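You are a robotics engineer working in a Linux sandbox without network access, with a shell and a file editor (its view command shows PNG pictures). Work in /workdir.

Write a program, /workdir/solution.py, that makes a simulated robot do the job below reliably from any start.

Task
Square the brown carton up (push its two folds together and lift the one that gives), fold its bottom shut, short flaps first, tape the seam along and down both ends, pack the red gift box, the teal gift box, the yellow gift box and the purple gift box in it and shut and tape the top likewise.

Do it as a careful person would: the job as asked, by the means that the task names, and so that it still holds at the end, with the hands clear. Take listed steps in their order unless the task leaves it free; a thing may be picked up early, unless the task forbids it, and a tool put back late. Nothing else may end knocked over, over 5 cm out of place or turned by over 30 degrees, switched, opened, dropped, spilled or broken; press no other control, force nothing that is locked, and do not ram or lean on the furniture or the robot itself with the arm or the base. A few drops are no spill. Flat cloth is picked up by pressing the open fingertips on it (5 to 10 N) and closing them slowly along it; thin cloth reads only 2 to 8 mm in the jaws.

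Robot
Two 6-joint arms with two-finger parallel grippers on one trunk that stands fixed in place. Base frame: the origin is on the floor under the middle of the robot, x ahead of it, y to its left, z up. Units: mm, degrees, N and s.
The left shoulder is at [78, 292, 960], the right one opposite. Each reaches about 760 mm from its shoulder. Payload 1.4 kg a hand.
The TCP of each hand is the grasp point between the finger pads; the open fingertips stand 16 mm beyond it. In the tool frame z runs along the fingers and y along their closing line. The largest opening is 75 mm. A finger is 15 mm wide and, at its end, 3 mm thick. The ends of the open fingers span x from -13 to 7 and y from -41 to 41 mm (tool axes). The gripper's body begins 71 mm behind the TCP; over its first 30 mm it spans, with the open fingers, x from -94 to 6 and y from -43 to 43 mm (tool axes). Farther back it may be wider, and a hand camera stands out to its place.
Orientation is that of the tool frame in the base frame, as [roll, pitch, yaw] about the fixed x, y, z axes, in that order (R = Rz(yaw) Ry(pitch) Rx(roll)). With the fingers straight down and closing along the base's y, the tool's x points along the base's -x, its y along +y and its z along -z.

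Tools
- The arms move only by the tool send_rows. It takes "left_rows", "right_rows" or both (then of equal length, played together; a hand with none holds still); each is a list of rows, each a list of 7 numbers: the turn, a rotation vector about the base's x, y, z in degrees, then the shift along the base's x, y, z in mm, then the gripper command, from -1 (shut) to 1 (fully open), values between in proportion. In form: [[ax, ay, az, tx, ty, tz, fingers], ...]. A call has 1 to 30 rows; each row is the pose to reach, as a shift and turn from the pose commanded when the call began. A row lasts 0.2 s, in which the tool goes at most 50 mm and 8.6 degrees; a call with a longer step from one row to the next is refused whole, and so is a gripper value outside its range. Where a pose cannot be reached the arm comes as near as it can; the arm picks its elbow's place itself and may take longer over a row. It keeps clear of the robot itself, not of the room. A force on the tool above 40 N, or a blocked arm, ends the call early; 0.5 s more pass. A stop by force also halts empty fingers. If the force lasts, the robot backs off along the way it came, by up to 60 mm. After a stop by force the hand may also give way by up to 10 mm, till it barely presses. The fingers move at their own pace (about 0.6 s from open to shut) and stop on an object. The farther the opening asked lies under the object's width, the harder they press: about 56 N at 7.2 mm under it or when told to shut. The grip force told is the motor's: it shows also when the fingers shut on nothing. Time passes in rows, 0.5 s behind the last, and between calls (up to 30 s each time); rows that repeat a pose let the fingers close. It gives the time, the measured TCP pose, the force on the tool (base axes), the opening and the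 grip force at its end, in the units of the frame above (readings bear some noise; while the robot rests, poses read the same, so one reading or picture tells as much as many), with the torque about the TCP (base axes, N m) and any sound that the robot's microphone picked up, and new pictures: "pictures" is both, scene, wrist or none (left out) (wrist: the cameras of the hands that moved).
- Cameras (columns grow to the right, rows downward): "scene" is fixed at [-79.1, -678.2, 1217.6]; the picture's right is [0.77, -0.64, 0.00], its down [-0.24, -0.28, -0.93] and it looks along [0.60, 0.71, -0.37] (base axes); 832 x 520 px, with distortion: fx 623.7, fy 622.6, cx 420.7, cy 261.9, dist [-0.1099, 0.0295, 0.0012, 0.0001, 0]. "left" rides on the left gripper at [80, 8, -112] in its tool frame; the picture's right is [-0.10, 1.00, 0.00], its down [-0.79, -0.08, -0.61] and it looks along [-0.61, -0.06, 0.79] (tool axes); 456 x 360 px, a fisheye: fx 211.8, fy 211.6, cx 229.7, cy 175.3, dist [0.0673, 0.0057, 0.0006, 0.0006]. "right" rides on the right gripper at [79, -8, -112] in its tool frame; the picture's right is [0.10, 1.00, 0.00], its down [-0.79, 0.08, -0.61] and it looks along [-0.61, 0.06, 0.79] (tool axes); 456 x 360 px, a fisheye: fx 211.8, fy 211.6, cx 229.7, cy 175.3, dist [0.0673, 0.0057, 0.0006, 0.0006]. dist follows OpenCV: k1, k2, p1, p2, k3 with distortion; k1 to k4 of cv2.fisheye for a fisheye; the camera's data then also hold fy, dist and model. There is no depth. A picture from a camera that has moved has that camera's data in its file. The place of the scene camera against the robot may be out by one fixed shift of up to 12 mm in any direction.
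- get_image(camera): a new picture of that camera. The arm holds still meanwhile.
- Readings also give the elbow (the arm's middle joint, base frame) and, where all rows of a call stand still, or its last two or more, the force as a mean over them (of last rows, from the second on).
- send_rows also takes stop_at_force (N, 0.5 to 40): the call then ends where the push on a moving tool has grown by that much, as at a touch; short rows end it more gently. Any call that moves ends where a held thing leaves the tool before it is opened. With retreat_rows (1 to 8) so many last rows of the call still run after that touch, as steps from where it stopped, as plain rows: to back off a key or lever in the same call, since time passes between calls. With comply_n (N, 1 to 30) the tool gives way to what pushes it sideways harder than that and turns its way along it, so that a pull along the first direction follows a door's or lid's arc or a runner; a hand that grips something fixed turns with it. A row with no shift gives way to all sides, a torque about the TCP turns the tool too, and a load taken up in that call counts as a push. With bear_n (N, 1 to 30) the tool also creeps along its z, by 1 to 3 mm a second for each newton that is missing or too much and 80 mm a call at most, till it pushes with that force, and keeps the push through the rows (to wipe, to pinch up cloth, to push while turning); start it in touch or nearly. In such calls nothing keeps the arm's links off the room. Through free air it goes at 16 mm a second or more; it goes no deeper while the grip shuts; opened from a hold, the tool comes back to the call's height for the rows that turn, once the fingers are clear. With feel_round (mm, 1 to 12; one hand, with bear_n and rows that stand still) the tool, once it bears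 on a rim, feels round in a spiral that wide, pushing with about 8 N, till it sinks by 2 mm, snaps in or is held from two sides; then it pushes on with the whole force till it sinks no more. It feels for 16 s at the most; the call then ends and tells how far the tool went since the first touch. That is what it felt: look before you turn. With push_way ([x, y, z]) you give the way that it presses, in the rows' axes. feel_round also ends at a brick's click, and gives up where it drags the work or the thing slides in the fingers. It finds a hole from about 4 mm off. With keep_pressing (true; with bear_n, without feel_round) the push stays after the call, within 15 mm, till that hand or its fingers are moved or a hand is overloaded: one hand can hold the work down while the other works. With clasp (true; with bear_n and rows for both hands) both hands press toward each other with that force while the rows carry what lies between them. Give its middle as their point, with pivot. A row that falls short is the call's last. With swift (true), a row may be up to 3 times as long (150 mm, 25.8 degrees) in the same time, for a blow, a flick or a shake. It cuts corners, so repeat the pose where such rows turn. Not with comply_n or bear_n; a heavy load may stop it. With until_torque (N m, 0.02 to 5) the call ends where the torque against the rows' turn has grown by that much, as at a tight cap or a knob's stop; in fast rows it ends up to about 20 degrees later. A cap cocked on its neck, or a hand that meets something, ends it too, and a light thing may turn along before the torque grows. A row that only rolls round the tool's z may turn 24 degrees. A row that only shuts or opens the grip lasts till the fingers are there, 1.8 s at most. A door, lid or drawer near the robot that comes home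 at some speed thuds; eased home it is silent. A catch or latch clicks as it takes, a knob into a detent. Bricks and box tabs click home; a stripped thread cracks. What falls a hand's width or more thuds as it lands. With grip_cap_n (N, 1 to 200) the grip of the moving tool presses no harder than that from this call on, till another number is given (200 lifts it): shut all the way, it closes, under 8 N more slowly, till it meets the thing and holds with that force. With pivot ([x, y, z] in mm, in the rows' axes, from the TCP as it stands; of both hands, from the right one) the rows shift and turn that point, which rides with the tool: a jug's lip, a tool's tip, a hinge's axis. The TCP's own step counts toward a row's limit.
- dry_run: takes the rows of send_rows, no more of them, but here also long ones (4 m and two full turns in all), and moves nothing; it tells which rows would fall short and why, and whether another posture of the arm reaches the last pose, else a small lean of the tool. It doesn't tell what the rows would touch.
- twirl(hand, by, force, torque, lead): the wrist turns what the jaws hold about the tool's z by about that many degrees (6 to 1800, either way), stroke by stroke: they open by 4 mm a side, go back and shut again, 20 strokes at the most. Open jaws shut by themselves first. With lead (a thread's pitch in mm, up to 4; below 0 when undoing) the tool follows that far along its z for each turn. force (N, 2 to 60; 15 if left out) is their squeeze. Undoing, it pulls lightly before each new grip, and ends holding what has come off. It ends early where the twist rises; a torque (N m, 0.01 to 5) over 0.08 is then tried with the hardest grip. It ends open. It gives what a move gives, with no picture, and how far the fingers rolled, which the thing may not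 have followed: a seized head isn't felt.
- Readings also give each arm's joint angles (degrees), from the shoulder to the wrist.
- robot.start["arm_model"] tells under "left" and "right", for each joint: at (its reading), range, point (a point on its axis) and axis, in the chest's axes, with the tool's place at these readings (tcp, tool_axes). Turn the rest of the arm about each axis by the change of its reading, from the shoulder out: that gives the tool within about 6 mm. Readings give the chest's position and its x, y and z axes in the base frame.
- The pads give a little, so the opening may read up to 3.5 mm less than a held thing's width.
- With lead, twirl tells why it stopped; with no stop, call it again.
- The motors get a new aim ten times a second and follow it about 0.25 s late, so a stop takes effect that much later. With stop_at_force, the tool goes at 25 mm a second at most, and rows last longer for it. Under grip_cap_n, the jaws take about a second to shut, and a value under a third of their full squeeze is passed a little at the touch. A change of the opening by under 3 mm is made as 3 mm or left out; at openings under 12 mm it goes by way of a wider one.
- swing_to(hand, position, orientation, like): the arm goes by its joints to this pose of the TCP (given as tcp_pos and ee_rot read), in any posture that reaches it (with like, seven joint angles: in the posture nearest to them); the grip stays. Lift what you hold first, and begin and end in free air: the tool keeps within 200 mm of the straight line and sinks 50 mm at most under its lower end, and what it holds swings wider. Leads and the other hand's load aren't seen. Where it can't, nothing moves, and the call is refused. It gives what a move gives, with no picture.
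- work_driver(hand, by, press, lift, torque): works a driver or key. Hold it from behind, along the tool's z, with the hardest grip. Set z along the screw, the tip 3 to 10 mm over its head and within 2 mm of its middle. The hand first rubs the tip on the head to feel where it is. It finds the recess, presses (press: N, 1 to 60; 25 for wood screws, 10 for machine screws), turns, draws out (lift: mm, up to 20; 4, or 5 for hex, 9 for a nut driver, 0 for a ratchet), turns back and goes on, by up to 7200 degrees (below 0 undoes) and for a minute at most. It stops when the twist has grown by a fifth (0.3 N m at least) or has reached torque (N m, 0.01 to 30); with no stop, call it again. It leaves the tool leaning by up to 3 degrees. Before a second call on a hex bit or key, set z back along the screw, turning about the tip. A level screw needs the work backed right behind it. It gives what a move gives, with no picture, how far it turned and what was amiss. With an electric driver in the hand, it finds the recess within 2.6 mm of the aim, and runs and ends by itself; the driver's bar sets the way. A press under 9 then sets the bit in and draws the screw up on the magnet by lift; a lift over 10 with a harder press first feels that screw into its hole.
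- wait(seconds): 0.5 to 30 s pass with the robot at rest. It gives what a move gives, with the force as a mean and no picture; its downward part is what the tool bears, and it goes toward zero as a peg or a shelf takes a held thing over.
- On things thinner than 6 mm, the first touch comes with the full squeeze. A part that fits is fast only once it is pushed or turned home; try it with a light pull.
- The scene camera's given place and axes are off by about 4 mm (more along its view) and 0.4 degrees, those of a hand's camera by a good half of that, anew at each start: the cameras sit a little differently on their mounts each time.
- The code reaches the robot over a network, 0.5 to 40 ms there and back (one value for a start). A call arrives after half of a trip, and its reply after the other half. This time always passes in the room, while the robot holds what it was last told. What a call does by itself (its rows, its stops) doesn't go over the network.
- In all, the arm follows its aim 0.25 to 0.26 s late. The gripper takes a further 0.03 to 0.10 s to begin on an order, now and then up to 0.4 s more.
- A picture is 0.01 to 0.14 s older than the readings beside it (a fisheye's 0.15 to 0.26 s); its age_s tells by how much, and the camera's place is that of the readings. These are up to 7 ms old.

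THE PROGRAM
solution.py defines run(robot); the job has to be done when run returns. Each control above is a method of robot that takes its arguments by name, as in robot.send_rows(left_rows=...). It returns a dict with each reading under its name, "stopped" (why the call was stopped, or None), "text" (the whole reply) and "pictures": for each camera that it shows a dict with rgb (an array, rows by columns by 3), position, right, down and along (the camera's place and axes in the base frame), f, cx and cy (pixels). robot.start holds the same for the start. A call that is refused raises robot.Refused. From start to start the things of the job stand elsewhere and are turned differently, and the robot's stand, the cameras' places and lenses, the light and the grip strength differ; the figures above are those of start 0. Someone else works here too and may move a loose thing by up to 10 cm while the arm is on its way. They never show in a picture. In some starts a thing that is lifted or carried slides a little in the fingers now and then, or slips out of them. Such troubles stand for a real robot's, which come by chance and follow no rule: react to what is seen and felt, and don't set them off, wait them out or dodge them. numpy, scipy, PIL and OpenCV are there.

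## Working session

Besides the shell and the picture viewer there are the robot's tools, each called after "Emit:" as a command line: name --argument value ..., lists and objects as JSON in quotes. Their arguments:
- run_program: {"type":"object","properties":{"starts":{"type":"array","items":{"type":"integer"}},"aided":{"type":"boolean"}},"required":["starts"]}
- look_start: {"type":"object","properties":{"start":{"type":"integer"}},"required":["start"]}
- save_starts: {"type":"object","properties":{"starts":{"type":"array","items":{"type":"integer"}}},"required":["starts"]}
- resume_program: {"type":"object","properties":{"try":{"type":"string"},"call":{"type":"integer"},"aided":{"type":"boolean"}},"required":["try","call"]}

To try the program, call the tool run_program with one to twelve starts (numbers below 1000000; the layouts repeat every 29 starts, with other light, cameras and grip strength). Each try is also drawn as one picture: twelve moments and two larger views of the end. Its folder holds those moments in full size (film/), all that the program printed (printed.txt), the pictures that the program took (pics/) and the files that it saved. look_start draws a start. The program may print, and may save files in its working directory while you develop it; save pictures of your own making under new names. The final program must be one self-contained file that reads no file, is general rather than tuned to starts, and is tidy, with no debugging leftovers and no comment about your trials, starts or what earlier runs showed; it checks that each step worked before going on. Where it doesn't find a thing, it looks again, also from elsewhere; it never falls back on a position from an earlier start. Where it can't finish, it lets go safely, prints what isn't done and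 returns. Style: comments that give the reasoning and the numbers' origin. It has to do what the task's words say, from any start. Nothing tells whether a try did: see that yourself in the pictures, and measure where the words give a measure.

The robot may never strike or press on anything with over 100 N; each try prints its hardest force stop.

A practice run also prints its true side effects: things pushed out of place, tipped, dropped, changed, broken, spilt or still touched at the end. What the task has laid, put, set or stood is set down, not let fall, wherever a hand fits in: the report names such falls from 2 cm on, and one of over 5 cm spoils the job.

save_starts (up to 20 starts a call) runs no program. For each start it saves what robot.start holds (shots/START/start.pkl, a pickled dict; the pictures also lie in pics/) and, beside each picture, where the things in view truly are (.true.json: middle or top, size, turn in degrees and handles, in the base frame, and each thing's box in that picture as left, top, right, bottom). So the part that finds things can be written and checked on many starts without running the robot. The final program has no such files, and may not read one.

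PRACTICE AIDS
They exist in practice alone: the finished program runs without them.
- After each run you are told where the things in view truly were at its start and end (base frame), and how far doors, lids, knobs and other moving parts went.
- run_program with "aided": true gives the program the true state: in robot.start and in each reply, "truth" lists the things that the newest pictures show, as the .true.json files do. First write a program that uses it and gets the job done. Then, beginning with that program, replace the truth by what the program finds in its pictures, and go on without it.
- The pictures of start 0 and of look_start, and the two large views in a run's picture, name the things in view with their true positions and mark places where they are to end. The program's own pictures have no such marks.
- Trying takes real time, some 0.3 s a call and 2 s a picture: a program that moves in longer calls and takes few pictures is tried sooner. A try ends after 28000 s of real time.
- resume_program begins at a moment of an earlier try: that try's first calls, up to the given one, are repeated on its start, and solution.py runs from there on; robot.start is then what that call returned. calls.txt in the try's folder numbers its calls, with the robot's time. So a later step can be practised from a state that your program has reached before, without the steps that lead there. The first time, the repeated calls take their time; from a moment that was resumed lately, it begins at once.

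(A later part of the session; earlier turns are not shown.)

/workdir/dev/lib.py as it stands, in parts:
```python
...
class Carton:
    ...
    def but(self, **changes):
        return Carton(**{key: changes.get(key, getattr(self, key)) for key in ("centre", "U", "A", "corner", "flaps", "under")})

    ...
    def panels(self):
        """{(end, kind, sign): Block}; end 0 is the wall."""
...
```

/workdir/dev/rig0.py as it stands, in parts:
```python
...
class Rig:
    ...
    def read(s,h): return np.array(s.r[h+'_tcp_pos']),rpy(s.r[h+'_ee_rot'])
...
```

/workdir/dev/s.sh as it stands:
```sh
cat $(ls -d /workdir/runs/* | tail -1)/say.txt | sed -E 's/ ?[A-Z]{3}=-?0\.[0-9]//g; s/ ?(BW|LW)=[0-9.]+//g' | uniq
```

```bash
cd /workdir; sed -n 381,750p src/f_steps.py
```

```text
    def leave_short(self, ways, *hands):
        self.arms.relax(*hands)
        self.arms.go({h: [ways(share, out)[h] for share, out in ((0.8, 4), (0.6, 10), (0.45, 36))] for h in hands})

    def ramps(self, beside=None):
        """Chooses how the hands lie on the long flaps' edges, the right one on the far flap; returns a function for their ways.

        The sloping fingers push a flap in and down at once, so that the carton doesn't slide."""
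        arms, box = self.arms, self.box

        def ranking(h, u):
            sign, stops = SIDE[h], []
            for fold, up in ((0, 45), (0, 0), (30, 0), (60, 0), (90, 0)):
                panels = box.but(flaps=(90, 90, fold, fold)).panels()
                stops.append(Stop(ramp_place(box, sign, u, 42, fold, up), np.eye(3), self.around(), [panels[1, LONG, -1], panels[1, LONG, 1], box.hull()]))
            return arms[h].rank(stops, lambda G: (ridge_slopes(G, -sign * box.N).min(-1) - 42) ** 2 / 20 + 30 * shortfall(-sign * G[..., 2] @ box.U, 0.3) + abs(u) / 5
                                + 30 * shortfall(sign * G[..., 0] @ box.U, 0.1), want=16, other=beside if h == "right" else None)

        chosen, along = choose_both(**{h: merged({s * u: ranking(h, s * u) for u in (10, 26)}) for h, s in SIDE.items()})

        def ways(hands, fold, up=0, effort=1.0):
            result = {}
            for h in hands:
                sign, slopes = SIDE[h], ridge_slopes(chosen[h], -SIDE[h] * box.N)
                tilt = np.interp(fold, (0, 45, 65, 90), (slopes.min() - 10, 30, 20, 0))
                lever = np.interp(fold, (80 - slopes.min(), 90 - slopes.min()), (FLAP, FLAP - RAMP_REACH))
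                force = (-sign * box.N * sind(tilt) - Z * cosd(tilt)) * (CREASE[LONG] + 1.5 * fold) / lever / sind(tilt + fold)
                result[h] = Way(ramp_place(box, sign, along[h], slopes.min(), fold, up), chosen[h], 0, effort * force, RIDGE_TIPS[slopes.argmin()])
            return result

        return ways

    def fold_long(self, ways, *hands):
        arms = self.arms
        self.approach(**ways(hands, 0, 45, 0))
        arms.go(ways(hands, 0, 25, 0), learn=0.8)
        arms.go(ways(hands, 0, 12, 0), learn=0.8)
        arms.go(ways(hands, 0, 0, 0.7), pace=9)
        for first, last in ((0, 15), (15, 30), (30, 50), (50, 70), (70, 92)):
            arms.go(together([ways(hands, f) for f in np.linspace(first, last, 3)[1:]]), pace=9, learn=0.4, slack=32)
            self.eyes.peek()  # DEV
        arms.go(ways(hands, 92, effort=1.3), dwell=20)
        self.eyes.peek()  # DEV

    def leave_long(self, ways):
        self.arms.relax()
        self.arms.go(together([ways(SIDE, f, effort=0.2) for f in (90, 70, 45)] + [ways(SIDE, 35, 45, 0)]))
        self.box = self.box.but(flaps=(90, 90, 50, 50))

    def fold_bottom_short(self):
        """Bent in by 145 degrees, the short flaps spring back to level."""
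        self.leave_short(self.fold_short({"left": 145, "right": 145}), *SIDE)
        self.box = self.box.but(flaps=(90, 90, 0, 0))

    def fold_bottom_long(self):
        ramps = self.ramps()
        self.fold_long(ramps, *SIDE)
        self.leave_long(ramps)

    def fold_top(self):
        """The gifts stop the left flap just past level, so the left hand holds it until the far flap is over it."""
        short = self.fold_short({"left": 97, "right": 145})
        self.leave_short(short, "right")
        self.box = self.box.but(flaps=(90, 90, 0, 0))
        ramps = self.ramps(beside=self.arms.body("left"))
        self.fold_long(ramps, "right")
        self.leave_short(short, "left")
        self.box = self.box.but(flaps=(90, 90, 0, 90))
        self.fold_long(ramps, "left")
        self.leave_long(ramps)

    # -------- taping

    def grip_gun(self, way):
        arms = self.arms
        self.travel(right=way._replace(at=way.at + 75 * Z, opening=52))
        arms.settle({"right": way._replace(at=way.at + 40 * Z)})
        arms.settle({"right": way}, pace=12)
        arms.go({"right": way._replace(opening=0)}, dwell=5, grip_cap_n=200)
        note('handle', arms.width("right"))  # DEV

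    def leave_gun(self, way):
        arms = self.arms
        arms.load["right"], arms.held["right"] = (ZERO, 0.0), ()
        arms.go({"right": way._replace(at=way.at - 3 * Z)}, pace=4)
        arms.go({"right": way._replace(opening=52)}, dwell=3)
        arms.relax()
        arms.go({"right": way._replace(at=way.at + 70 * Z)})

    def slide_gun(self, goal):
        """Slide and turn the lying gun on its board."""
        arms, start = self.arms, self.eyes.gun
        path = [Place(between(start.foot, goal.foot, f), between(start.yaw, goal.yaw, f)) for f in np.linspace(0, 1, 7)]
        grips = [gun_grip(lean, -1, -226) for lean in (0, 8, 16, 24)]
        grip = max(grips, key=lambda g: min(14, *(arms.solve("right", on_gun(p, g))[1] for p in path)))
        self.grip_gun(on_gun(start, grip))
        arms.go({"right": [on_gun(p, grip)._replace(force=2.5 * Z) for p in path]}, pace=9)
        self.leave_gun(on_gun(goal, grip))
        self.eyes.gun = goal

    def gun_station(self):
        """Where the gun must lie for the working grip, which the last joint can't turn to as the gun is found."""
        gun, options = self.eyes.gun, []
        for back, yaw in ((b, a) for b in range(0, 141, 20) for a in range(10, 81, 3)):
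            place = Place(gun.foot - back * yawed(gun.yaw)[:, 0], yaw)
            way = on_gun(place, WORKING_GRIP)
            margin = min(self.arms.solve("right", way._replace(at=way.at + z * Z))[1] for z in (0, 75))
            options.append((shortfall(margin, 9) + back / 20 + yaw / 10, back, yaw, place))
        note('station', min(options)[:3])  # DEV
        return min(options)[-1]

    def take_gun(self):
        arms, way = self.arms, on_gun(self.eyes.gun, WORKING_GRIP)
        self.grip_gun(way)
        p, R = WORKING_GRIP
        arms.held["right"] = (np.c_[(GUN_BALLS[:, :3] - p) @ R, GUN_BALLS[:, 3]],)
        arms.load["right"] = ((GUN_CENTRE - p) @ R, GUN_WEIGHT)
        self.station, self.eyes.gun = self.eyes.gun, None
        arms.go({"right": [way._replace(at=way.at + z * Z) for z in (15, 75)]}, pace=10)

    def put_gun(self):
        arms, way = self.arms, on_gun(self.station, WORKING_GRIP)
        self.travel(pace=26, right=way._replace(at=way.at + 75 * Z))
        arms.go({"right": way._replace(at=way.at + 25 * Z)}, learn=0.8)
        arms.go({"right": way._replace(at=way.at + 8 * Z)}, pace=8, learn=0.8)
        arms.go({"right": way}, pace=4)
        self.leave_gun(way)
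        self.eyes.gun = self.station

    def gun(self, u, a, tilt, force=ZERO):
        """The gun with its roller on the seam's line, its handle leaning by `tilt` to the left."""
        U, (grip_at, grip) = self.box.U, WORKING_GRIP
        axes = np.array([U * sind(tilt) - Z * cosd(tilt), Z * sind(tilt) + U * cosd(tilt), -self.box.N]).T
        return Way(self.box.point(u, 0, a), axes @ grip, None, force, -grip_at @ grip)

    def far_lean(self):
        """The gun's tilt on the left wall: under 45 degrees the blade cuts, and too far over the hand meets the robot's plate."""
        room = lambda tilt: clearance(self.arms.body("right", self.arms.solve("right", self.gun(-ON_WALL - 5, -52, tilt))[0]), ROOM)
        return max([tilt for tilt in range(52, 63, 2) if room(tilt) > 0] + [52])

    def follow(self, sign):
        """The roller on an end wall shows how far the carton has slid."""
        slid = self.box.local(self.arms.at("right"))[0] - sign * ON_WALL
        note('slid', slid)  # DEV
        self.box = self.box.but(centre=self.box.centre + self.box.U * slid)

    def tape_on(self):
        """Roll the gun up the right wall and along the seam."""
        arms, U, gun = self.arms, self.box.U, self.gun

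        # The left hand's two fingertips hold the two long flaps down, and the carton against the
        # roller. The steeper the hand, the harder it can press and the better its pads grip.
        def hold(a, opening, force=ZERO, pitch=None):
            return Way(self.box.point(-50, 0, a), frame(U * cosd(pitch or steepest) - Z * sind(pitch or steepest), -U), opening, force)

        steepest = max([p for p in range(40, 86, 3) if all(arms.solve("left", hold(a, 0, pitch=p))[1] > 9 for a in (0, 75))] + [40])
        note('holder', steepest)  # DEV
        self.travel(pace=26, right=gun(ON_WALL + 40, -20, -3))
        self.travel(left=hold(75, 75))
        arms.settle({"left": hold(58, 75), "right": gun(ON_WALL + 18, -40, -3)})
        arms.go({"left": [hold(38, 70, -4 * Z), hold(24, 58, -9 * Z), hold(10, 50, -11 * Z)]}, pace=8, learn=0.5, free={"left": Z})
        pressing = hold(6, 50, -17 * Z)
        arms.go({"left": pressing, "right": gun(ON_WALL, -40, -3, -1 * U)}, pace=6, learn=0.6, free={"left": Z, "right": U})
        self.eyes.peek()  # DEV
        arms.go({"left": pressing._replace(force=pressing.force + 2.5 * U), "right": gun(ON_WALL, -40, -3, -6.5 * U)}, pace=6, learn=0.6, free={"left": Z, "right": U})
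        arms.go({"right": gun(ON_WALL, -18, -3, 1.5 * Z - 6.5 * U)}, pace=6, learn=0.4, free={"right": U})
        self.eyes.peek()  # DEV
        self.follow(1)
        arms.go({"right": [gun(ON_WALL, -2, -3, 1.5 * Z - 6 * U), gun(ON_WALL - 4, ON_TOP + 2, 0, Z - 1.5 * U), gun(ON_WALL - 26, ON_TOP + 3, 0, -U)]}, pace=6)
        arms.go({"right": [gun(ON_WALL - 28, ON_TOP, 0, -U - 7 * Z), gun(70, ON_TOP, 0, -U - 9 * Z)]}, pace=7, learn=0.6, free={"right": Z})
        arms.go({"right": gun(45, ON_TOP, 0, -U - 9 * Z)}, pace=7, learn=0.6, free={"right": Z})
        self.eyes.peek()  # DEV

        # The tape holds the flaps now. The left hand makes way, and presses beside the seam.
        lean = self.far_lean()
        along = [(5, ON_TOP, 12), (-35, ON_TOP, 26), (-65, ON_TOP, 40), (-90, ON_TOP, lean - 4)]
        down = [(-ON_WALL - 10, 0, lean), (-ON_WALL, -48, lean), (-ON_WALL - 8, -48, 28)]
        passing = np.concatenate([arms.body("right", arms.solve("right", gun(*w))[0]) for w in along + down])
        best = merged({u: arms["left"].rank([Stop(self.box.point(u, 58, a), blocks=self.around(), near=[self.box.hull()]) for a in (6, 45)],
                               lambda G: (angle(G[..., 2], -Z) - 40) ** 2 / 300, other=passing, want=22, keep=1200) for u in (-78, -40, 0)})
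        note('press', best.cost[0], best.room[0], best.variant[0], (self.box.axes.T @ best.R[0]).T[[0, 2]].round(2).tolist())  # DEV
        press = lambda a, force=ZERO: Way(self.box.point(best.variant[0], 58, a), best.R[0], 0, force)
        arms.relax("left")
        arms.go({"left": [pressing._replace(at=arms.at("left"), force=ZERO), hold(60, 50)]})
        self.travel(left=press(50))
        arms.go({"left": press(20)}, learn=0.8)
        arms.go({"left": [press(6, -2 * Z), press(6, -15 * Z)]}, pace=9)
        self.eyes.peek()  # DEV
        for w in along:
            arms.go({"right": gun(*w, -U - 7 * Z)}, pace=8, learn=0.6, free={"right": Z})

    def tape_off(self):
        """Roll down the left wall, and cut."""
        arms, U, gun, pressing, lean = self.arms, self.box.U, self.gun, self.arms.way["left"], self.far_lean()
        arms.go({"right": [gun(-105, ON_TOP, lean, -U - 5 * Z), gun(-ON_WALL, ON_TOP - 6, lean, -U - Z), gun(-ON_WALL - 10, -2, lean, -Z)]}, pace=6)
        self.eyes.peek()  # DEV
        arms.go({"right": gun(-ON_WALL, -6, lean, 2.5 * U)}, pace=6, learn=0.6, free={"right": U})
        self.follow(-1)
        arms.go({"left": pressing._replace(force=pressing.force - 2.5 * U), "right": gun(-ON_WALL, -6, lean, 6 * U)}, pace=6, learn=0.5, free={"left": Z, "right": U})
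        self.eyes.peek()  # DEV
        for a in (-28, -50):
            arms.go({"right": gun(-ON_WALL, a, lean, 6 * U - Z)}, pace=6, learn=0.5, free={"right": U})
            self.eyes.peek()  # DEV
        for out, a, tilt, push in ((3, -50, 36, 4), (8, -50, 24, 3), (8, -62, 24, 3), (30, -62, 24, 0), (50, -50, 30, 0)):
            arms.go({"right": gun(-ON_WALL - out, a, tilt, push * U)}, pace=9)
            if "snap" in arms.heard[-1]:
                break
        arms.relax()
        arms.go({"left": [pressing._replace(force=ZERO), pressing._replace(at=pressing.at + 14 * Z, force=ZERO)],
                 "right": [gun(-ON_WALL - 25, -45, 40), gun(-ON_WALL - 40, -30, 45)]})
        self.box = self.box.but(flaps=(90,) * 4)
        self.travel(pace=26, left=ASIDE["left"], right=gun(ON_WALL, 80, 0))

    # -------- turning over

    def tip_over(self):
        """Lay the carton on its far wall, so that its open end faces the robot.

        The shut fingertips clasp it by its end walls, nearer to the robot than its weight: then the
        weight turns it the same way as the hands do. Past `turned` it pivots on its far edge."""
        arms, box = self.arms, self.box
        yaw, turned = -76.0, 55
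        ahead = yawed(yaw)[:, 1]
        goal = Carton.lying(*(self.spot(227 + 30, 180, yaw, (455, -150)) + 37 * ahead[:2]), yaw, sealed=True)
        half, tall = 78.5, HALF_HEIGHT[LONG] + FLAP

        def state(t):
            """The axle, the seam's direction, the hands' turn and the carton at the tilt t."""
            f = ease(t / turned)
            spin = yawed(f * (yaw - box.yaw))
            U = spin @ box.U
            edge = between(box.centre + half * box.N - tall * Z, goal.centre + tall * goal.A - half * Z, f)
            axes = turn(-U * t) @ spin @ box.axes
            centre = edge + axes @ [0, -half, tall] + Z * np.interp(t, (0, 15, turned - 8, turned + 12, 90), (0, 8, 12, 0, -3))
            return centre + axes @ [0, -40, 13], U, turn(-U * min(t, turned)) @ spin, box.but(centre=centre, U=U, A=axes[:, 2])

        def ranking(h):
            s, stops = SIDE[h], []
            for t, out in ((0, 30), (0, 3), (28, 3), (turned, 3), (90, 3), (90, 30)):
                axle, U, T, carton = state(t)
                stops.append(Stop(axle + s * U * (113.5 + out), T, self.around() + carton.blocks()))
            return arms[h].rank(stops, lambda G: (angle(G[..., 2], -s * box.U) - 45) ** 2 / 100, want=12)

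        chosen, _ = choose_both(**{h: ranking(h) for h in SIDE})

        def ways(t, out=3, push=4.5, up=0):
            axle, U, T, _ = state(t)
            return {h: Way(axle + s * U * (113.5 + out) + up * Z, T @ chosen[h], 0, -s * U * push) for h, s in SIDE.items()}

        self.approach(**ways(0, 40, 0, 15))
        arms.settle(ways(0, 20, 0))
        arms.go(ways(0, push=1), pace=5, learn=0.5, free={h: box.U for h in SIDE})
        arms.go(ways(0), pace=4, dwell=2)
        self.eyes.peek()  # DEV
        for first, last in ((0, 28), (28, turned), (turned, 90)):
            arms.go(together([ways(t) for t in np.linspace(first, last, 6)[1:]]), pace=9)
            self.eyes.peek()  # DEV
        arms.relax()
        arms.go(together([ways(90, push=0), ways(90, 30, 0)]), pace=8)
        self.box = goal

    # -------- packing

    def beside(self, name):
        """Everything but this gift."""
        return ROOM + self.eyes.blocks(name) + self.box.blocks()

    def pick(self, h, name, grip):
        arms, gift = self.arms, self.eyes.gifts[name]
        self.travel(**{h: on_gift(gift_pose(gift, 70), grip, 75), OTHER[h]: ASIDE[OTHER[h]]})
        arms.settle({h: on_gift(gift_pose(gift, 42), grip)})
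        arms.settle({h: on_gift(gift_pose(gift), grip)}, pace=12)
        arms.go({h: on_gift(gift_pose(gift), grip, 0)}, dwell=5, grip_cap_n=30)
        note('gift', arms.width(h))  # DEV
        del self.eyes.gifts[name]
        arms.held[h] = (np.c_[(GIFT_BALLS[:, :3] - GIFT_GRIP * Z) @ grip, GIFT_BALLS[:, 3]],)
        arms.go({h: [on_gift(gift_pose(gift, up), grip) for up in (12, OVER_GIFTS)]})

    def release(self, h, way, opening):
        arms = self.arms
        arms.go({h: way._replace(at=way.at - 3 * Z)}, pace=5)
        arms.go({h: arms.way[h]._replace(opening=opening)}, dwell=3)
        arms.held[h] = ()

    def bring_near(self, name, lean):
        """The left hand sets a gift down where the right hand, leaning so, can take it."""
        arms, gift, blocks = self.arms, self.eyes.gifts[name], self.beside(name)
        x, y, yaw = (v.ravel() for v in np.meshgrid(np.arange(self.eyes.edge + 30, 600, 8.0), np.arange(-330, 200, 10.0), gift.yaw + np.arange(-45, 45, 15)))
        feet = np.c_[x, y, np.full_like(x, TABLE)]
        rim = feet[:, None] + np.array([(a, b, 4) for a in (-27, 0, 27) for b in (-27, 0, 27)]) @ yawed(-yaw)
        board = self.eyes.boards["gift"]
        on_board = np.abs((rim - board.centre) @ board.axes)[..., :2].max((1, 2)) < board.half[0]
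        feet[on_board, 2] = ON_BOARD
        R = yawed(yaw[:, None] + np.arange(4) * 90) @ DOWN @ about(1, -lean)
        margin = arms["right"].inverse((feet + (GIFT_GRIP + OVER_GIFTS) * Z)[:, None], R)[1].max(1)
        tall = self.box.blocks() + self.eyes.gift_blocks(name)
        cost = (shortfall(margin, 14) + shortfall(clearance(np.c_[feet + 50 * Z, np.full_like(x, 38)][:, None], tall), 45) / 40 + norm(feet - gift.foot) / 40
                + 3 * shortfall(clearance(np.pad(rim, ((0, 0), (0, 0), (0, 1))), self.eyes.footprints()), 9) * ~on_board + shortfall(rim[..., 0].min(1), self.eyes.edge + 5) / 4)
        options = []
        for _ in range(10):
            k = cost.argmin()
            goal = Place(feet[k], yaw[k])
            poses = [gift_pose(p, up) for p in (goal, gift) for up in (0, OVER_GIFTS)]
            left, right = gift_grips(arms["left"], poses, blocks), gift_grips(arms["right"], poses[:2], blocks, leans=[lean])
            options.append((cost[k] + left.cost[0] + right.cost[0], min(left.room[0], right.room[0]), k, goal, left.R[0]))
            cost[(norm(feet - feet[k]) < 25) & (yaw == yaw[k])] = np.inf
        total, room, _, goal, grip = min(options, key=lambda o: o[0])
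        note('transfer', total, room, goal.foot, angle(grip[:, 2], -Z))  # DEV
        if room < 0:
            raise Trouble(f"no place to hand the {name} gift box over")
        self.pick("left", name, grip)
        self.travel(pace=30, left=on_gift(gift_pose(goal, OVER_GIFTS), grip))
        arms.go({"left": on_gift(gift_pose(goal, 18), grip)}, learn=0.85)
        self.release("left", on_gift(gift_pose(goal), grip), 75)
        arms.go({"left": on_gift(gift_pose(goal, 60), grip)})
        self.eyes.gifts[name] = goal

    def pack(self, name, slot):
        arms, path = self.arms, slot_path(self.box, slot)
        into = gift_grips(arms["right"], path, self.beside(name) + self.packed(), 66)

        def best_pair():
            pick = gift_grips(arms["right"], [gift_pose(self.eyes.gifts[name], up) for up in (0, OVER_GIFTS)], self.beside(name))
            total = into.cost[:, None] + pick.cost + 1e6 * (into.variant[:, None] != pick.variant)
            i, j = np.unravel_index(total.argmin(), total.shape)
            note('pack', name, into.cost[0], total[i, j], into.variant[i], into.room[i], pick.room[j])  # DEV
            return total[i, j] - into.cost[0], into.R[i], pick.R[j]

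        if best_pair()[0] > 12:
            self.bring_near(name, into.variant[0])
        _, grip, first_grip = best_pair()
        self.pick("right", name, first_grip)
        ways = [on_gift(pose, grip) for pose in path]
        self.travel(pace=30, right=ways[0])
        arms.settle({"right": ways[0]})
        self.eyes.peek("right")  # DEV
        arms.go({"right": ways[1:3]}, learn=0.85)
        arms.go({"right": ways[3]}, pace=10, learn=0.6)
        self.eyes.peek("right")  # DEV
        arms.go({"right": ways[4]._replace(at=ways[4].at + 6 * Z)}, pace=10, learn=0.6)
        self.release("right", ways[4], 66)
        self.eyes.peek("right")  # DEV
        arms.go({"right": [ways[3], ways[1]]})
        self.eyes.peek("right")  # DEV
        self.filled.append(slot)

    def packed(self):
        return [Block(self.box.point(u, n, -54), self.box.axes, GIFT) for u, n, _ in self.filled]


def plan(job):  # DEV
    def shift():  # DEV
        for _ in range(3):  # DEV
            if not job.shift_flat(): break  # DEV
            job.look()  # DEV
    def station(): job.home = job.eyes.gun; job.slide_gun(job.gun_station())  # DEV
    def survey(): job.box = job.eyes.survey()  # DEV
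    def pack(k):  # DEV
        name = min(job.eyes.gifts, key=lambda n: job.eyes.gifts[n].foot[1]); job.pack(name, SLOTS[k]); job.look()  # DEV
    L = lambda f, *a: lambda: (f(*a), job.look())  # DEV
    return [('survey', survey), ('shift', shift), ('open', L(job.open_up)), ('stand', L(job.stand_up, False)), ('square', L(job.pull_square)),  # DEV
            ('short', L(job.fold_bottom_short)), ('long', job.fold_bottom_long), ('station', L(station)), ('take', job.take_gun), ('on', job.tape_on), ('off', job.tape_off),  # DEV
            ('put', L(job.put_gun)), ('tip', L(job.tip_over)), ('up', L(job.stand_up, True)), *[(f'pack{k}', lambda k=k: pack(k)) for k in range(4)],  # DEV
            ('top', L(job.fold_top)), ('take2', job.take_gun), ('on2', job.tape_on), ('off2', job.tape_off), ('put2', job.put_gun), ('home', L(lambda: job.slide_gun(job.home)))]  # DEV
```

View /workdir/runs/073_start34/film.png

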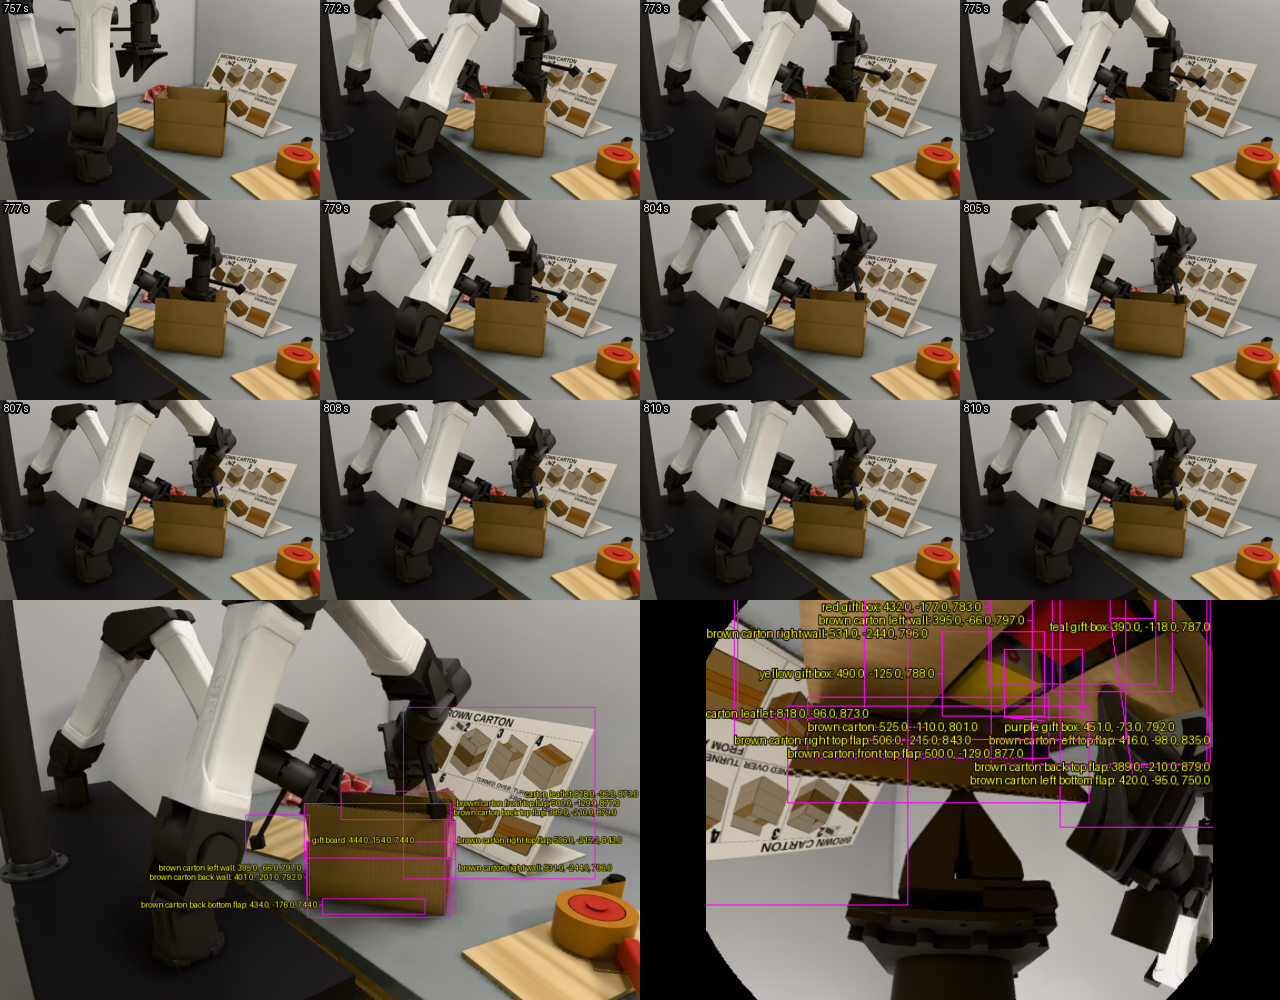

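```bash
cd /workdir; sh dev/s.sh | grep -v "^search\|locate\|^check\|^travel" | cut -c1-260 | tail -60; cat dev/exp.py; cat dev/harness.py
```

```text
== top
both [11.3 0 0 36.49] 7.3 14.2 1.0 3.0 [[-0.54 0.1 -0.83] [0.59 -0.66 -0.47]] [[0.25 -0.96 -0.13] [0.11 0.16 -0.98]]
431 768s l(-149,-24,58) e(-1,2,1) F(3,0,-1) o0 r(150,-1,60) e(3,-1,3) F(0,0,-1) o0  
sight [ 0.1 -0.   0.  -2.1  2.2  0.7] [-0.1  0.  -0.  -2.  -1.  -0.3] [ 0.   0.   0.1 -0.1 -0.1  0.  -1.1 -0.6] 85 122
434 769s l(-138,-23,57) e(-3,3,0) F(3,0,-2) o0 r(136,-2,53) e(1,-2,-4) F(0,0,1) o0  
435 772s l(-95,-25,60) e(4,1,4) F(5,0,-2) o0 r(88,-1,50) e(-2,-1,-3) F(-4,-1,0) o0  
short 0.2 [19.61 28.87] [4.35 4.28]
      (465,-153,792)y-53 BBF=90 LBF=90 LTF=21 RTF=33 RW=91 p(-74,40,-54)0/0 r(-1,-37,-57)0/0 t(-74,-36,-54)0/0 t90
437 773s l(-80,-27,48) e(1,-1,0) F(5,0,-5) o0 r(66,-1,36) e(-1,0,0) F(-2,0,-2) o0  
short 0.4 [36.85 55.85] [4.34 4.2]
      (466,-153,792)y-52 BBF=90 LBF=90 LTF=39 RTF=57 RW=91 p(-74,40,-54)0/0 r(-1,-37,-57)0/0 t(-74,-36,-54)0/0 t90
439 775s l(-67,-28,36) e(0,-2,-1) F(4,0,-5) o0 r(57,-1,15) e(1,-1,2) F(-1,0,-4) o0  
short 0.6 [54.94 78.62] [4.28 4.45]
      (466,-153,792)y-52 BBF=90 LBF=90 LTF=59 RTF=77 RW=91 p(-74,40,-54)0/0 r(-1,-37,-57)0/0 t(-74,-36,-54)0/0 t90
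441 777s l(-60,-28,20) e(0,-2,-3) F(3,0,-5) o0 r(56,-2,-7) e(0,-1,4) F(1,0,-5) o0  
short 0.7 [73.04 100.83] [3.98 4.84]
      (466,-153,792)y-53 BBF=90 LBF=90 LTF=79 RTF=100 RW=91 p(-74,40,-54)0/0 r(-1,-37,-58)0/0 t(-74,-36,-54)0/0 t90
443 779s l(-57,-27,3) e(-1,-1,-6) F(2,0,-5) o0 r(64,-2,-29) e(0,-1,2) F(2,1,-3) o0  
short 0.9 [90.59 125.7] [3.41 4.97]
      (466,-153,792)y-53 BBF=90 LBF=90 LTF=98 RTF=127 RW=91 p(-74,40,-54)0/0 r(-1,-37,-58)0/0 t(-74,-36,-54)0/0 t90
445 781s l(-52,-26,-3) e(3,0,0) F(2,0,-5) o0 r(79,5,-39) e(3,5,6) F(3,0,-3) o0  
short 1 [96.55 143.63] [3.45 5.1]
      (466,-153,792)y-53 BBF=90 LBF=90 LTF=102 RTF=148 RW=91 p(-74,40,-54)0/0 r(-1,-37,-58)0/0 t(-74,-36,-54)0/0 t90
447 790s  
448 793s r(74,-2,52) e(-1,-2,-5) F(0,-1,2) o0  
both [5.05 45 4 34.06] 13.5 17.0 -10.0 10.0 [[-0.82 -0.56 -0.12] [0.49 -0.57 -0.67]] [[-0.36 -0.58 -0.73] [0.27 0.68 -0.68]]
449 798s r(13,111,111) e(3,0,2) F(-1,0,0) o0  
sight [-0.  -0.   0.   1.1 -0.3  1. ] [ 0.   0.  -0.1 -0.  -0.   0.   0.   0.4] 100 37
451 799s r(13,109,90) e(3,-2,1) F(-1,0,0) o0  
452 800s r(8,103,70) e(-1,0,-6) F(0,-1,1) o0  
453 802s r(7,89,64) e(-3,-7,0) F(-1,-2,-6) o0  
454 804s r(6,74,61) e(-3,-2,-1) F(0,-3,-5) o0  
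      (466,-153,792)y-53 BBF=90 FTF=18 LBF=90 LTF=102 RTF=89 RW=91 p(-74,40,-54)0/0 r(-1,-37,-58)0/0 t(-74,-36,-54)0/0 t90 y(-9,40,-57)0/0
456 805s r(8,61,57) e(-2,3,3) F(0,-3,-5) o0  
      (465,-154,793)y-53 BBF=90 FTF=29 LBF=90 LTF=102 RTF=89 RW=91 p(-74,40,-53)-1/1 r(-1,-38,-57)0/0 t(-74,-36,-54)-1/1 t90 y(-9,40,-57)0/0
458 807s l(-50,-30,-1) e(4,-4,2) F(1,1,-5) o0 r(9,39,51) e(-1,1,12) F(-2,0,-11) o0  
      (463,-155,796)y-53 BBF=90 BTF=-11 FTF=42 LBF=90 LTF=102 RTF=89 RW=91 p(-73,37,-48)-1/3 r(-1,-40,-56)0/3 t(-73,-39,-52)-1/3 t93 y(-8,38,-51)0/3
460 808s r(9,35,49) e(-1,7,25) F(-3,5,-17) o0  
      (462,-156,797)y-53 BBF=90 BTF=-12 FTF=43 LBF=90 LTF=102 RTF=89 RW=91 p(-74,36,-47)-1/4 r(-1,-40,-55)0/4 t(-73,-39,-52)-1/4 t94 y(-8,38,-50)0/4
462 810s r(13,34,41) e(4,10,38) F(-5,14,-25) o0  
TROUBLE something is in the right hand's way
      (463,-155,796)y-53 BBF=90 BTF=-15 FTF=44 LBF=90 LTF=102 RTF=89 RW=91 p(-73,37,-47)-1/3 r(-1,-40,-56)0/3 t(-73,-39,-52)-1/3 t93 y(-8,38,-51)0/3
FIRST,LAST_=None,None
def run(robot):
    job=begin(robot); P=plan(job); names=[n for n,_ in P]; PEEK[0]=True; SAVE[0]=True
    k=names.index(job.next) if hasattr(job,'next') else names.index('short') if job.box else 0
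    try:
        for n,f in P[k:]:
            note('==',n); f(); job.next=(names+['end'])[names.index(n)+1]; keep(job,n)
            if n==LAST_: break
    except Trouble as t: note('TROUBLE',t); job.eyes.peek('scene','right','left')
# ================================================================ DEV HARNESS
import pickle,sys
np.set_printoptions(precision=1,suppress=True,linewidth=220)
_out=None; CALL=[0]; JOB=[None]
I=lambda v:'('+','.join(str(int(round(x))) for x in v)+')'
def _f(a):
    if isinstance(a,(float,np.floating)): return f'{a:.1f}'
    if isinstance(a,(tuple,list)) and not hasattr(a,'_fields'): return '['+' '.join(x if isinstance(x,str) else f'{x:.2f}'.rstrip('0').rstrip('.') if isinstance(x,float) else _f(x) for x in a)+']'
    return str(a)
def note(*a):
    global _out
    if _out is None: _out=open('say.txt','w')
    print(*map(_f,a),file=_out,flush=True)
TRUTH={}; LAST=[]
def _truth(r):
    for t in r.get('truth',[]): TRUTH[t['name']]=dict(t,call=CALL[0])
def _log(s):
    CALL[0]+=1; r=s.reply; b=JOB[0].box if JOB[0] else None; _truth(r)
    if not hasattr(s,'_last'): s._last={}
    out=[]
    for h in SIDE:
        w=s.way[h]
        if s._last.get(h) is w and norm(s._last[h+'p']-s.at(h))<2: continue
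        s._last[h]=w; s._last[h+'p']=s.at(h); L=(lambda v:v@b.axes) if b else (lambda v:v)
        out.append(f"{h[0]}{I(b.local(s.at(h)) if b else s.at(h))} e{I(L(s.at(h)-w.at))} F{I(L(s.push(h)))} o{s.width(h):.0f}")
    note(CALL[0],f"{r['clock']:.0f}s",*out,r['stopped'] or '',r.get('heard',''))
Arms.log=_log
def state(r):
    T={t['name']:t for t in r.get('truth',[])}; out=[]
    for n,t in T.items():
        if 'now' in t and (abs(t['now'])>1.5) and not any(k in n for k in('back wall','left wall')): out.append(''.join(w[0] for w in n.split()[2:]).upper()+f"={t['now']:.0f}")
    if 'brown carton left wall' in T and 'brown carton right wall' in T:
        a,b=[np.array(T[f'brown carton {s} wall']['centre']) for s in('left','right')]; out.append(I((a+b)/2)+f'y{heading(b-a):.0f}')
    if 'brown carton' in T: out.append(f"t{T['brown carton']['tilt']}")
    b=JOB[0].box if JOB[0] else None
    for n,t in T.items():
        if 'gift box' in n and b is not None and abs(b.local(np.array(t['centre']))[:2]/[115,80]).max()<1: out.append(n[0]+I(b.local(np.array(t['centre'])))+f"{wrap(t['yaw']-b.yaw,90):.0f}/{t['tilt']:.0f}")
    note('     ',*sorted(out))
class Spy:
    "counts calls and notes the truth"
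    def __init__(s,r): s.r=r; s.start=r.start; s.Refused=r.Refused; _truth(r.start)
    def __getattr__(s,k): return getattr(s.r,k)
    def get_image(s,camera): r=s.r.get_image(camera=camera); CALL[0]+=1; _truth(r); s.last=r; return r
PEEK=[False]
def _peek(s,*cams):
    if FAKE or not PEEK[0]: return
    for c in cams or ('scene',): r=s.robot.get_image(camera=c)
    state(r)
Eyes.peek=_peek
def taken(e,name,picture,joints):
    if FAKE or not SAVE[0]: return
    pickle.dump((name,picture,joints,np.vstack([e.arms.body(h) for h in SIDE])+[0,0,0,3],dict(TRUTH),enc(JOB[0].box),enc({k:v for k,v in e.__dict__.items() if k not in('robot','arms','cameras')})),open(f'take{CALL[0]}.pkl','wb'))
SAVE=[True]
def seen(e,best,views):
    b=best[1]; draw(f'look{CALL[0]}.png',3,1.2,things=[e.carton_thing(b,(0,)*8)] if b else None); T={n[13:]:t for n,t in TRUTH.items() if n.startswith('brown carton') and t['call']>CALL[0]-3}
    note('LOOK',round(100*best[0]),b and np.array(b.pose()),b and ('up' if b.upright else 'lying'))
    if b and 'left wall' in T and 'right wall' in T:
        p,q=[np.array(T[f'{k} wall']['centre']) for k in('left','right')]; note('   err',b.centre-(p+q)/2,wrap(b.yaw-heading(q-p),180),'corner',T['right wall']['now'],*[''.join(w[0] for w in n.split()).upper()+f"={t['now']:.0f}" for n,t in T.items() if 'flap' in n and abs(t['now'])>1.5])
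def enc(v):
    if isinstance(v,Arm): return ('@arm',v.hand)
    if hasattr(v,'_fields'): return ('@',type(v).__name__,[enc(x) for x in v])
    if isinstance(v,dict): return {k:enc(x) for k,x in v.items()}
    if isinstance(v,list): return [enc(x) for x in v]
    if type(v).__module__==enc.__module__ and hasattr(v,'__dict__'): return ('@',type(v).__name__,enc(v.__dict__))
    return v
def dec(v,arms=None):
    if isinstance(v,tuple) and v and isinstance(v[0],str) and v[0]=='@arm': return arms[v[1]]
    if isinstance(v,tuple) and v and isinstance(v[0],str) and v[0]=='@':
        c=globals()[v[1]]
        if isinstance(v[2],list): return c(*[dec(x,arms) for x in v[2]])
        o=c.__new__(c); o.__dict__.update(dec(v[2],arms))
        if c is Block: o.__init__(o.centre,o.axes,2*o.half)
        return o
    if isinstance(v,dict): return {k:dec(x,arms) for k,x in v.items()}
    if isinstance(v,list): return [dec(x,arms) for x in v]
    return v
def _key(r): return np.array([r['clock'],*r['right_tcp_pos'],*r['left_tcp_pos']])
def keep(job,tag=''):
    if FAKE: return
    job.arms.wait(.5); note('=== KEPT',tag,'at call',CALL[0])
    a={k:v for k,v in job.arms.__dict__.items() if k not in('robot','reply','_last','model')}; e={k:v for k,v in job.eyes.__dict__.items() if k not in('robot','arms')}
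    j={k:v for k,v in job.__dict__.items() if k not in('arms','eyes')}; m={h:(job.arms[h].offset.value,job.arms[h].mounting.value) for h in SIDE}
    for f in ('/workdir/dev/st/'+'_'.join(map(str,_key(job.arms.reply))),'state.pkl'): pickle.dump((enc(a),enc(e),enc(j),CALL[0],TRUTH,m),open(f,'wb'))
def load_state(job,f):
    a,e,j,CALL[0],T,m=pickle.load(open(f,'rb')); job.arms.__dict__.update(dec(a)); job.eyes.__dict__.update(dec(e,job.arms)); job.__dict__.update(dec(j)); TRUTH.update(T); JOB[0]=job
    for h in SIDE: job.arms[h].offset.value[:],job.arms[h].mounting.value[:]=m[h]
def begin(robot):
    "a Job, at the start or at a kept moment"
    spy=Spy(robot)
    if robot.start['clock']<1: JOB[0]=Job(spy); return JOB[0]
    spy.start=dict(robot.start,pictures=pickle.load(open('/workdir/shots/0/start.pkl','rb'))['pictures']); job=Job(spy)
    me=_key(job.arms.reply); d,f=min((abs(np.array(f.split('_'),float)-me).max(),f) for f in os.listdir('/workdir/dev/st'))
    assert d<2,'no state'
    load_state(job,'/workdir/dev/st/'+f); return job
FAKE=False
def why(arm,stops,R,point,opening,cost):
    note('why',arm.hand,float(cost),R.T[[0,2]].round(2).tolist())
    for k,s in enumerate(stops):
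        q,m=arm.inverse(s.at-s.turn@R@point,s.turn@R); b=arm.body(q,opening); c=[clearance(b[TIPS:],[x]) for x in s.blocks]+[60]
        note('  ',k,I(s.at),I(q),f'm{m:.0f}',f'c{min(c):.0f}@{np.argmin(c)}',f'n{clearance(b[FINGERS:],s.near):.0f}')
WHY=[False]

def draw(name='/workdir/dev/z.png',cols=4,k=1,V=None,things=None):
    if FAKE: return
    V,things,edges=V or LAST[0],things or LAST[1],LAST[2]; ims=[]
    for v in V:
        im=cv2.resize(np.clip(v.image*165*(.6+.4*v.usable[...,None]),0,255).astype(np.uint8),None,fx=k,fy=k,interpolation=cv2.INTER_CUBIC)
        for t in things:
            b=t.blocks(); i,l,_,_=outline(v,b,[x for u in things if u is not t for x in u.blocks()])
            if len(i):
                for u in v.project(placed(b,i,l)): cv2.circle(im,tuple(((u+.5)*k-.5).round().astype(int)),1,(255,0,255),-1)
        for e in edges:
            if e.view is v:
                for u in e.found: cv2.circle(im,tuple(((u+.5)*k-.5).round().astype(int)),1,(0,255,0),-1)
        ims.append(cv2.resize(im,(int(456*k),int(360*k)),interpolation=cv2.INTER_AREA))
    while len(ims)%cols: ims.append(ims[0]*0)
    cv2.imwrite(name.replace('.png','.jpg') if name[0]!='/' else name,np.vstack([np.hstack(ims[j:j+cols]) for j in range(0,len(ims),cols)])[...,::-1])
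def top_view(V,z=TABLE,s=2.,what=None):
    x,y=np.meshgrid(np.arange(950,200,-s),np.arange(480,-800,-s),indexing='ij'); P=np.stack([x,y,0*x+z],-1); A=[]
    for v in V:
        uv=v.project(P); im=sample(v.image if what is None else v.colour(what),uv).reshape(x.shape+(-1,)); im[sample(v.usable,uv)<.5]=np.nan; A.append(im)
    return np.nan_to_num(np.nanmedian(A,0))

def flat_truth(T):
    C={n[13:]:np.array(t['centre'],float) for n,t in T.items() if n.startswith('brown carton ') and 'centre' in t and 'inside' not in n}
    f=Carton.lying(0,0,0,FLAT).panels(); key={'left':(SHORT,-1),'right':(SHORT,1),'back':(LONG,1),'front':(LONG,-1)}
    A=[];B=[]
    for n,c in C.items():
        w=n.split(); A.append(f[(0 if w[1]=='wall' else 1 if w[1]=='bottom' else -1,*key[w[0]])].centre); B.append(c)
    A,B=np.array(A),np.array(B); return least_squares(lambda p:((A@yawed(p[2]).T+[p[0],p[1],0])-B)[:,:2].ravel(),[450,-100,-80]).x
def report(eyes,views,flat,things):
    for h in SIDE: note(h,eyes.arms[h].offset.value,eyes.arms[h].mounting.value,eyes.cameras[h].error.value)
    note('scene',eyes.cameras['scene'].error.value,'edge',eyes.edge,'strays',[int(norm(v.stray.value*[7,7,7,1,1,1])) for v in views])
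    note('fits',int(100*flat.fit),{n:int(100*t.fit) for n,t in things.items()},'card',things['card'].pose.value)
    if 'brown carton' in TRUTH:
        out=['flat',flat.pose.value-flat_truth(TRUTH)]
        for n,t in things.items():
            T=TRUTH.get({'gun':'red tape gun','gift':'gift board','tape':'tape board'}.get(n,n+' gift box'))
            if T: p=T['centre']+(n=='gun')*yawed(T['yaw'])@[36.5,7.5,0]; out+=[n,np.r_[t.pose.value[:2]-p[:2],wrap(t.pose.value[2]-T['yaw'],90)]]
        note(*out)
```

```bash
cd /workdir; python3 - <<'E'
import re
p='src/f_steps.py'; s=open(p).read()
s=s.replace("""                panels = box.but(flaps=(90, 90, fold, fold)).panels()
""","""                panels = box.but(flaps=(90, 90, 0 if box.sealed and h == "right" else fold, fold)).panels()
""")
open(p,'w').write(s)
E
cat src/d_vision.py | head -0; python3 dev/build.py; cat dev/all.py dev/fake.py dev/w.py; python3 dev/all.py 5 v | grep -A12 "== top" | cut -c1-220
```

```text
"all.py layouts [v]: offline run of the whole plan"
import sys; sys.path.insert(0,'/workdir/dev')
from fake import *
def one(i,seed=0,verbose=False):
    job,r=make(i,seed,verbose=verbose); out=[]; t0=time.process_time()
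    for name,f in plan(job):
        r.low={}
        if verbose: print('==',name)
        try: f()
        except Trouble as t: out.append(f'**{name}: {t}'); break
        bad={k:v for k,v in r.low.items() if v<{'m':2,'c':-99,'o':0,'b':0,'g':10}[k[0]] and not(k[0]=='b' and name in('short','long','top')) and not(name[:3] in('put','pac') and k[2:] in('0','3','4') and v>-14)}
        if verbose: print('   ',r.low,round(r.t))
        if bad: out.append(name+':'+','.join(f'{k}{v}' for k,v in bad.items()))
    return f'{i} [{r.t:.0f}s cpu{time.process_time()-t0:.0f}] '+' '.join(out)
if __name__=='__main__':
    a=sys.argv[1]; L=range(29) if a=='all' else eval('['+a+']'); seed=int(os.environ.get('SEED',0))
    if len(sys.argv)>2: print(one(L[0],seed,True))
    else:
        from multiprocessing import Pool; from functools import partial
        with Pool(int(os.environ.get('N',2))) as p:
            for s in p.imap(partial(one,seed=seed),L): print(s,flush=True)
"kinematic stand-in for the robot and the eyes: checks reach and clearances without the simulator"
import sys,os,pickle,time; sys.path.insert(0,'/workdir/dev')
import lib; from lib import *
lib.FAKE=True; lib._out=sys.stdout
LAY=pickle.load(open('/workdir/dev/layouts.pkl','rb'))
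START=pickle.load(open('/workdir/shots/0/start.pkl','rb'))
class F:
    class Refused(Exception): pass
    def __init__(s):
        s.start=START; s.r=dict(s.start); s.r['stopped']=None; s.t=0; s.job=None; s.low={}; s.calls=0
        s.p={h:(np.array(s.start[h+'_tcp_pos']),Rotation.from_euler('xyz',s.start[h+'_ee_rot'],degrees=True).as_matrix()) for h in SIDE}
    def mark(s,k,v): s.low[k]=min(s.low.get(k,99),round(float(v)))
    def send_rows(s,left_rows=None,right_rows=None,**k):
        r=dict(s.r); s.t+=.2*len(left_rows or right_rows)+.5; r['clock']=s.t; s.calls+=1
        assert not(left_rows and right_rows) or len(left_rows)==len(right_rows)
        for h,rows in (('left',left_rows),('right',right_rows)):
            if rows:
                last=s.p[h]
                for w in rows:
                    p,R=s.p[h][0]+w[3:6],turn(w[:3])@s.p[h][1]
                    if norm(p-last[0])>50 or norm(rotvec(R@last[1].T))>8.6: print('ROW LONG',h,norm(p-last[0]),norm(rotvec(R@last[1].T)))
                    last=p,R
                s.p[h]=(p,R); r[h+'_opening']=max((w[6]+1)*37.5,s.gripped(h))
        a=s.job.arms
        for h in SIDE:   # pretend that the world pushes back exactly
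            w=a.way[h]; q=TOLD[h].inverse(*s.p[h])[0]; q0,m=a.solve(h,w); lag=np.degrees(a.torque(h,q0,w.point,w.force)/STIFFNESS)
            lag*=MAX_LAG/max(MAX_LAG,norm(np.radians(lag)@a[h].jacobian(q0,ZERO)[:,:3])*1000); p,R=TOLD[h].forward(q-lag)
            r[h+'_tcp_pos']=list(p); r[h+'_ee_rot']=list(Rotation.from_matrix(R).as_euler('xyz',degrees=True))
            if (left_rows,right_rows)[h=='right']: s.mark('m'+h[0],m); s.mark('c'+h[0],min((a.sent[h]-LOW).min(),(HIGH-a.sent[h]).min()))
        s.r=r; return r
    def gripped(s,h):
        f=sys._getframe()
        while f:
            if f.f_code.co_name in WIDTH: s.__dict__['w'+h]=WIDTH[f.f_code.co_name]; break
            f=f.f_back
        else:
            if not len(s.job.arms.held[h]): s.__dict__['w'+h]=0
        return s.__dict__.get('w'+h,0)
    def wait(s,seconds): s.t+=seconds; s.r=dict(s.r,clock=s.t); return s.r
    def swing_to(s,**k): return s.r
WIDTH={'pinch':3.5,'pick':52,'grip_gun':22}
def watch(a):
    job=lib.JOB[0]; r=a.robot
    if not job or job.box is None: return
    B={h:a.body(h) for h in SIDE}; r.mark('gap',gap(B['left'],B['right']))
    for h,b in B.items():
        c=[clearance(b[FINGERS:],[k]) for k in job.around()]; r.mark('o'+h[0]+(str(np.argmin(c)) if min(c)<2 else ''),min(c))
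        r.mark('b'+h[0],clearance(np.delete(b,np.s_[:FINGERS],0)[:23],job.box.blocks())) if job.box.upright else 0
class FakeEyes(Eyes):
    def __init__(s,robot,arms): s.robot,s.arms=robot,arms; s.gifts,s.boards,s.card,s.gun,s.edge={},{},[],None,None
    def survey(s):
        L=LAY[s.layout]; s.arms.travel(PARK,ROOM+UNSEEN)
        s.gifts={n:Place(np.array([*g[:2],ON_BOARD]),g[2]) for n,g in L['gifts'].items()}
        s.boards={'gift':board_block('gift',*L['gb']),'tape':board_block('tape',*L['tb'])}; s.card=card_shape(*L['card']); s.edge=L['edge']
        s.gun=Place(np.array([*L['gun'][:2],ON_BOARD]),L['gun'][2]); return Carton.lying(*L['flat'],FLAT)
    def look(s,*g,**k):
        b=g[0]; p=np.array(b.pose()); p[:3]+=s.rng.normal(0,1,3)*s.noise; return b.posed(*p)
    def sight(s,*a,**k): pass
    def check(s,*a,**k): return 0
    def take(s,*a): pass
    def peek(s,*a): pass
def make(layout,seed=0,noise=(4,4,2),verbose=False):
    lib.Eyes=FakeEyes; r=F(); lib.JOB[0]=None; lib.Arms.log=watch
    job=Job(r); r.job=job; lib.JOB[0]=job; rng=np.random.default_rng(seed*100+layout); job.eyes.layout,job.eyes.rng,job.eyes.noise=layout,rng,np.array(noise)
    for h in SIDE:
        job.arms[h].offset.value[:]=np.clip(rng.normal(0,1,6),-1.5,1.5)*[.5,.5,.5,3.3,1.2,3.3]; job.arms.take_stock(h)
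    if not verbose: lib._out=open('/dev/null','w')
    return job,r
"w.py layout step [seed]: why output of one step"
from fake import *
job,r=make(int(sys.argv[1]),int(sys.argv[3]) if len(sys.argv)>3 else 0); lib.WHY[0]=False
for n,f in plan(job):
    if n==sys.argv[2]: lib._out=sys.stdout; lib.WHY[0]=not os.environ.get('Q'); print(np.array(job.box.pose()),{h:job.arms[h].offset.value for h in SIDE})
    r.low={}
    try: f()
    except Trouble as t:
        import traceback; print('TROUBLE',n,t,[f'{x.name}:{x.lineno}' for x in traceback.extract_tb(t.__traceback__)][1:]); break
    if n==sys.argv[2]: print(r.low); break
== top
both [9.42 0 0 47.27] 8.2 14.5 1.0 3.0 [[-0.54 0.1 -0.83] [0.59 -0.66 -0.47]] [[0.32 -0.92 -0.21] [0.06 0.24 -0.97]]
travel {'right': (715, 10), 'left': (600, 25)}
short 0.2 [17.44 25.07] [4.56 4.66]
short 0.4 [34.2 50.27] [4.57 4.75]
short 0.5 [51.05 75.66] [4.57 4.83]
short 0.7 [68.05 101] [4.57 4.9]
short 0.9 [85.02 126.03] [4.57 5.01]
short 1 [97 143.9] [4.57 5.12]
both [4.3 19 1 29.14] 22.3 11.1 -10.0 10.0 [[-0.84 -0.54 -0.08] [0.41 -0.53 -0.74]] [[0.17 -0.58 -0.8] [-0.02 0.81 -0.59]]
travel {'right': (353, 23)}
travel {'left': (457, 34)}
travel {'left': (548, 10), 'right': (580, 38)}
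```

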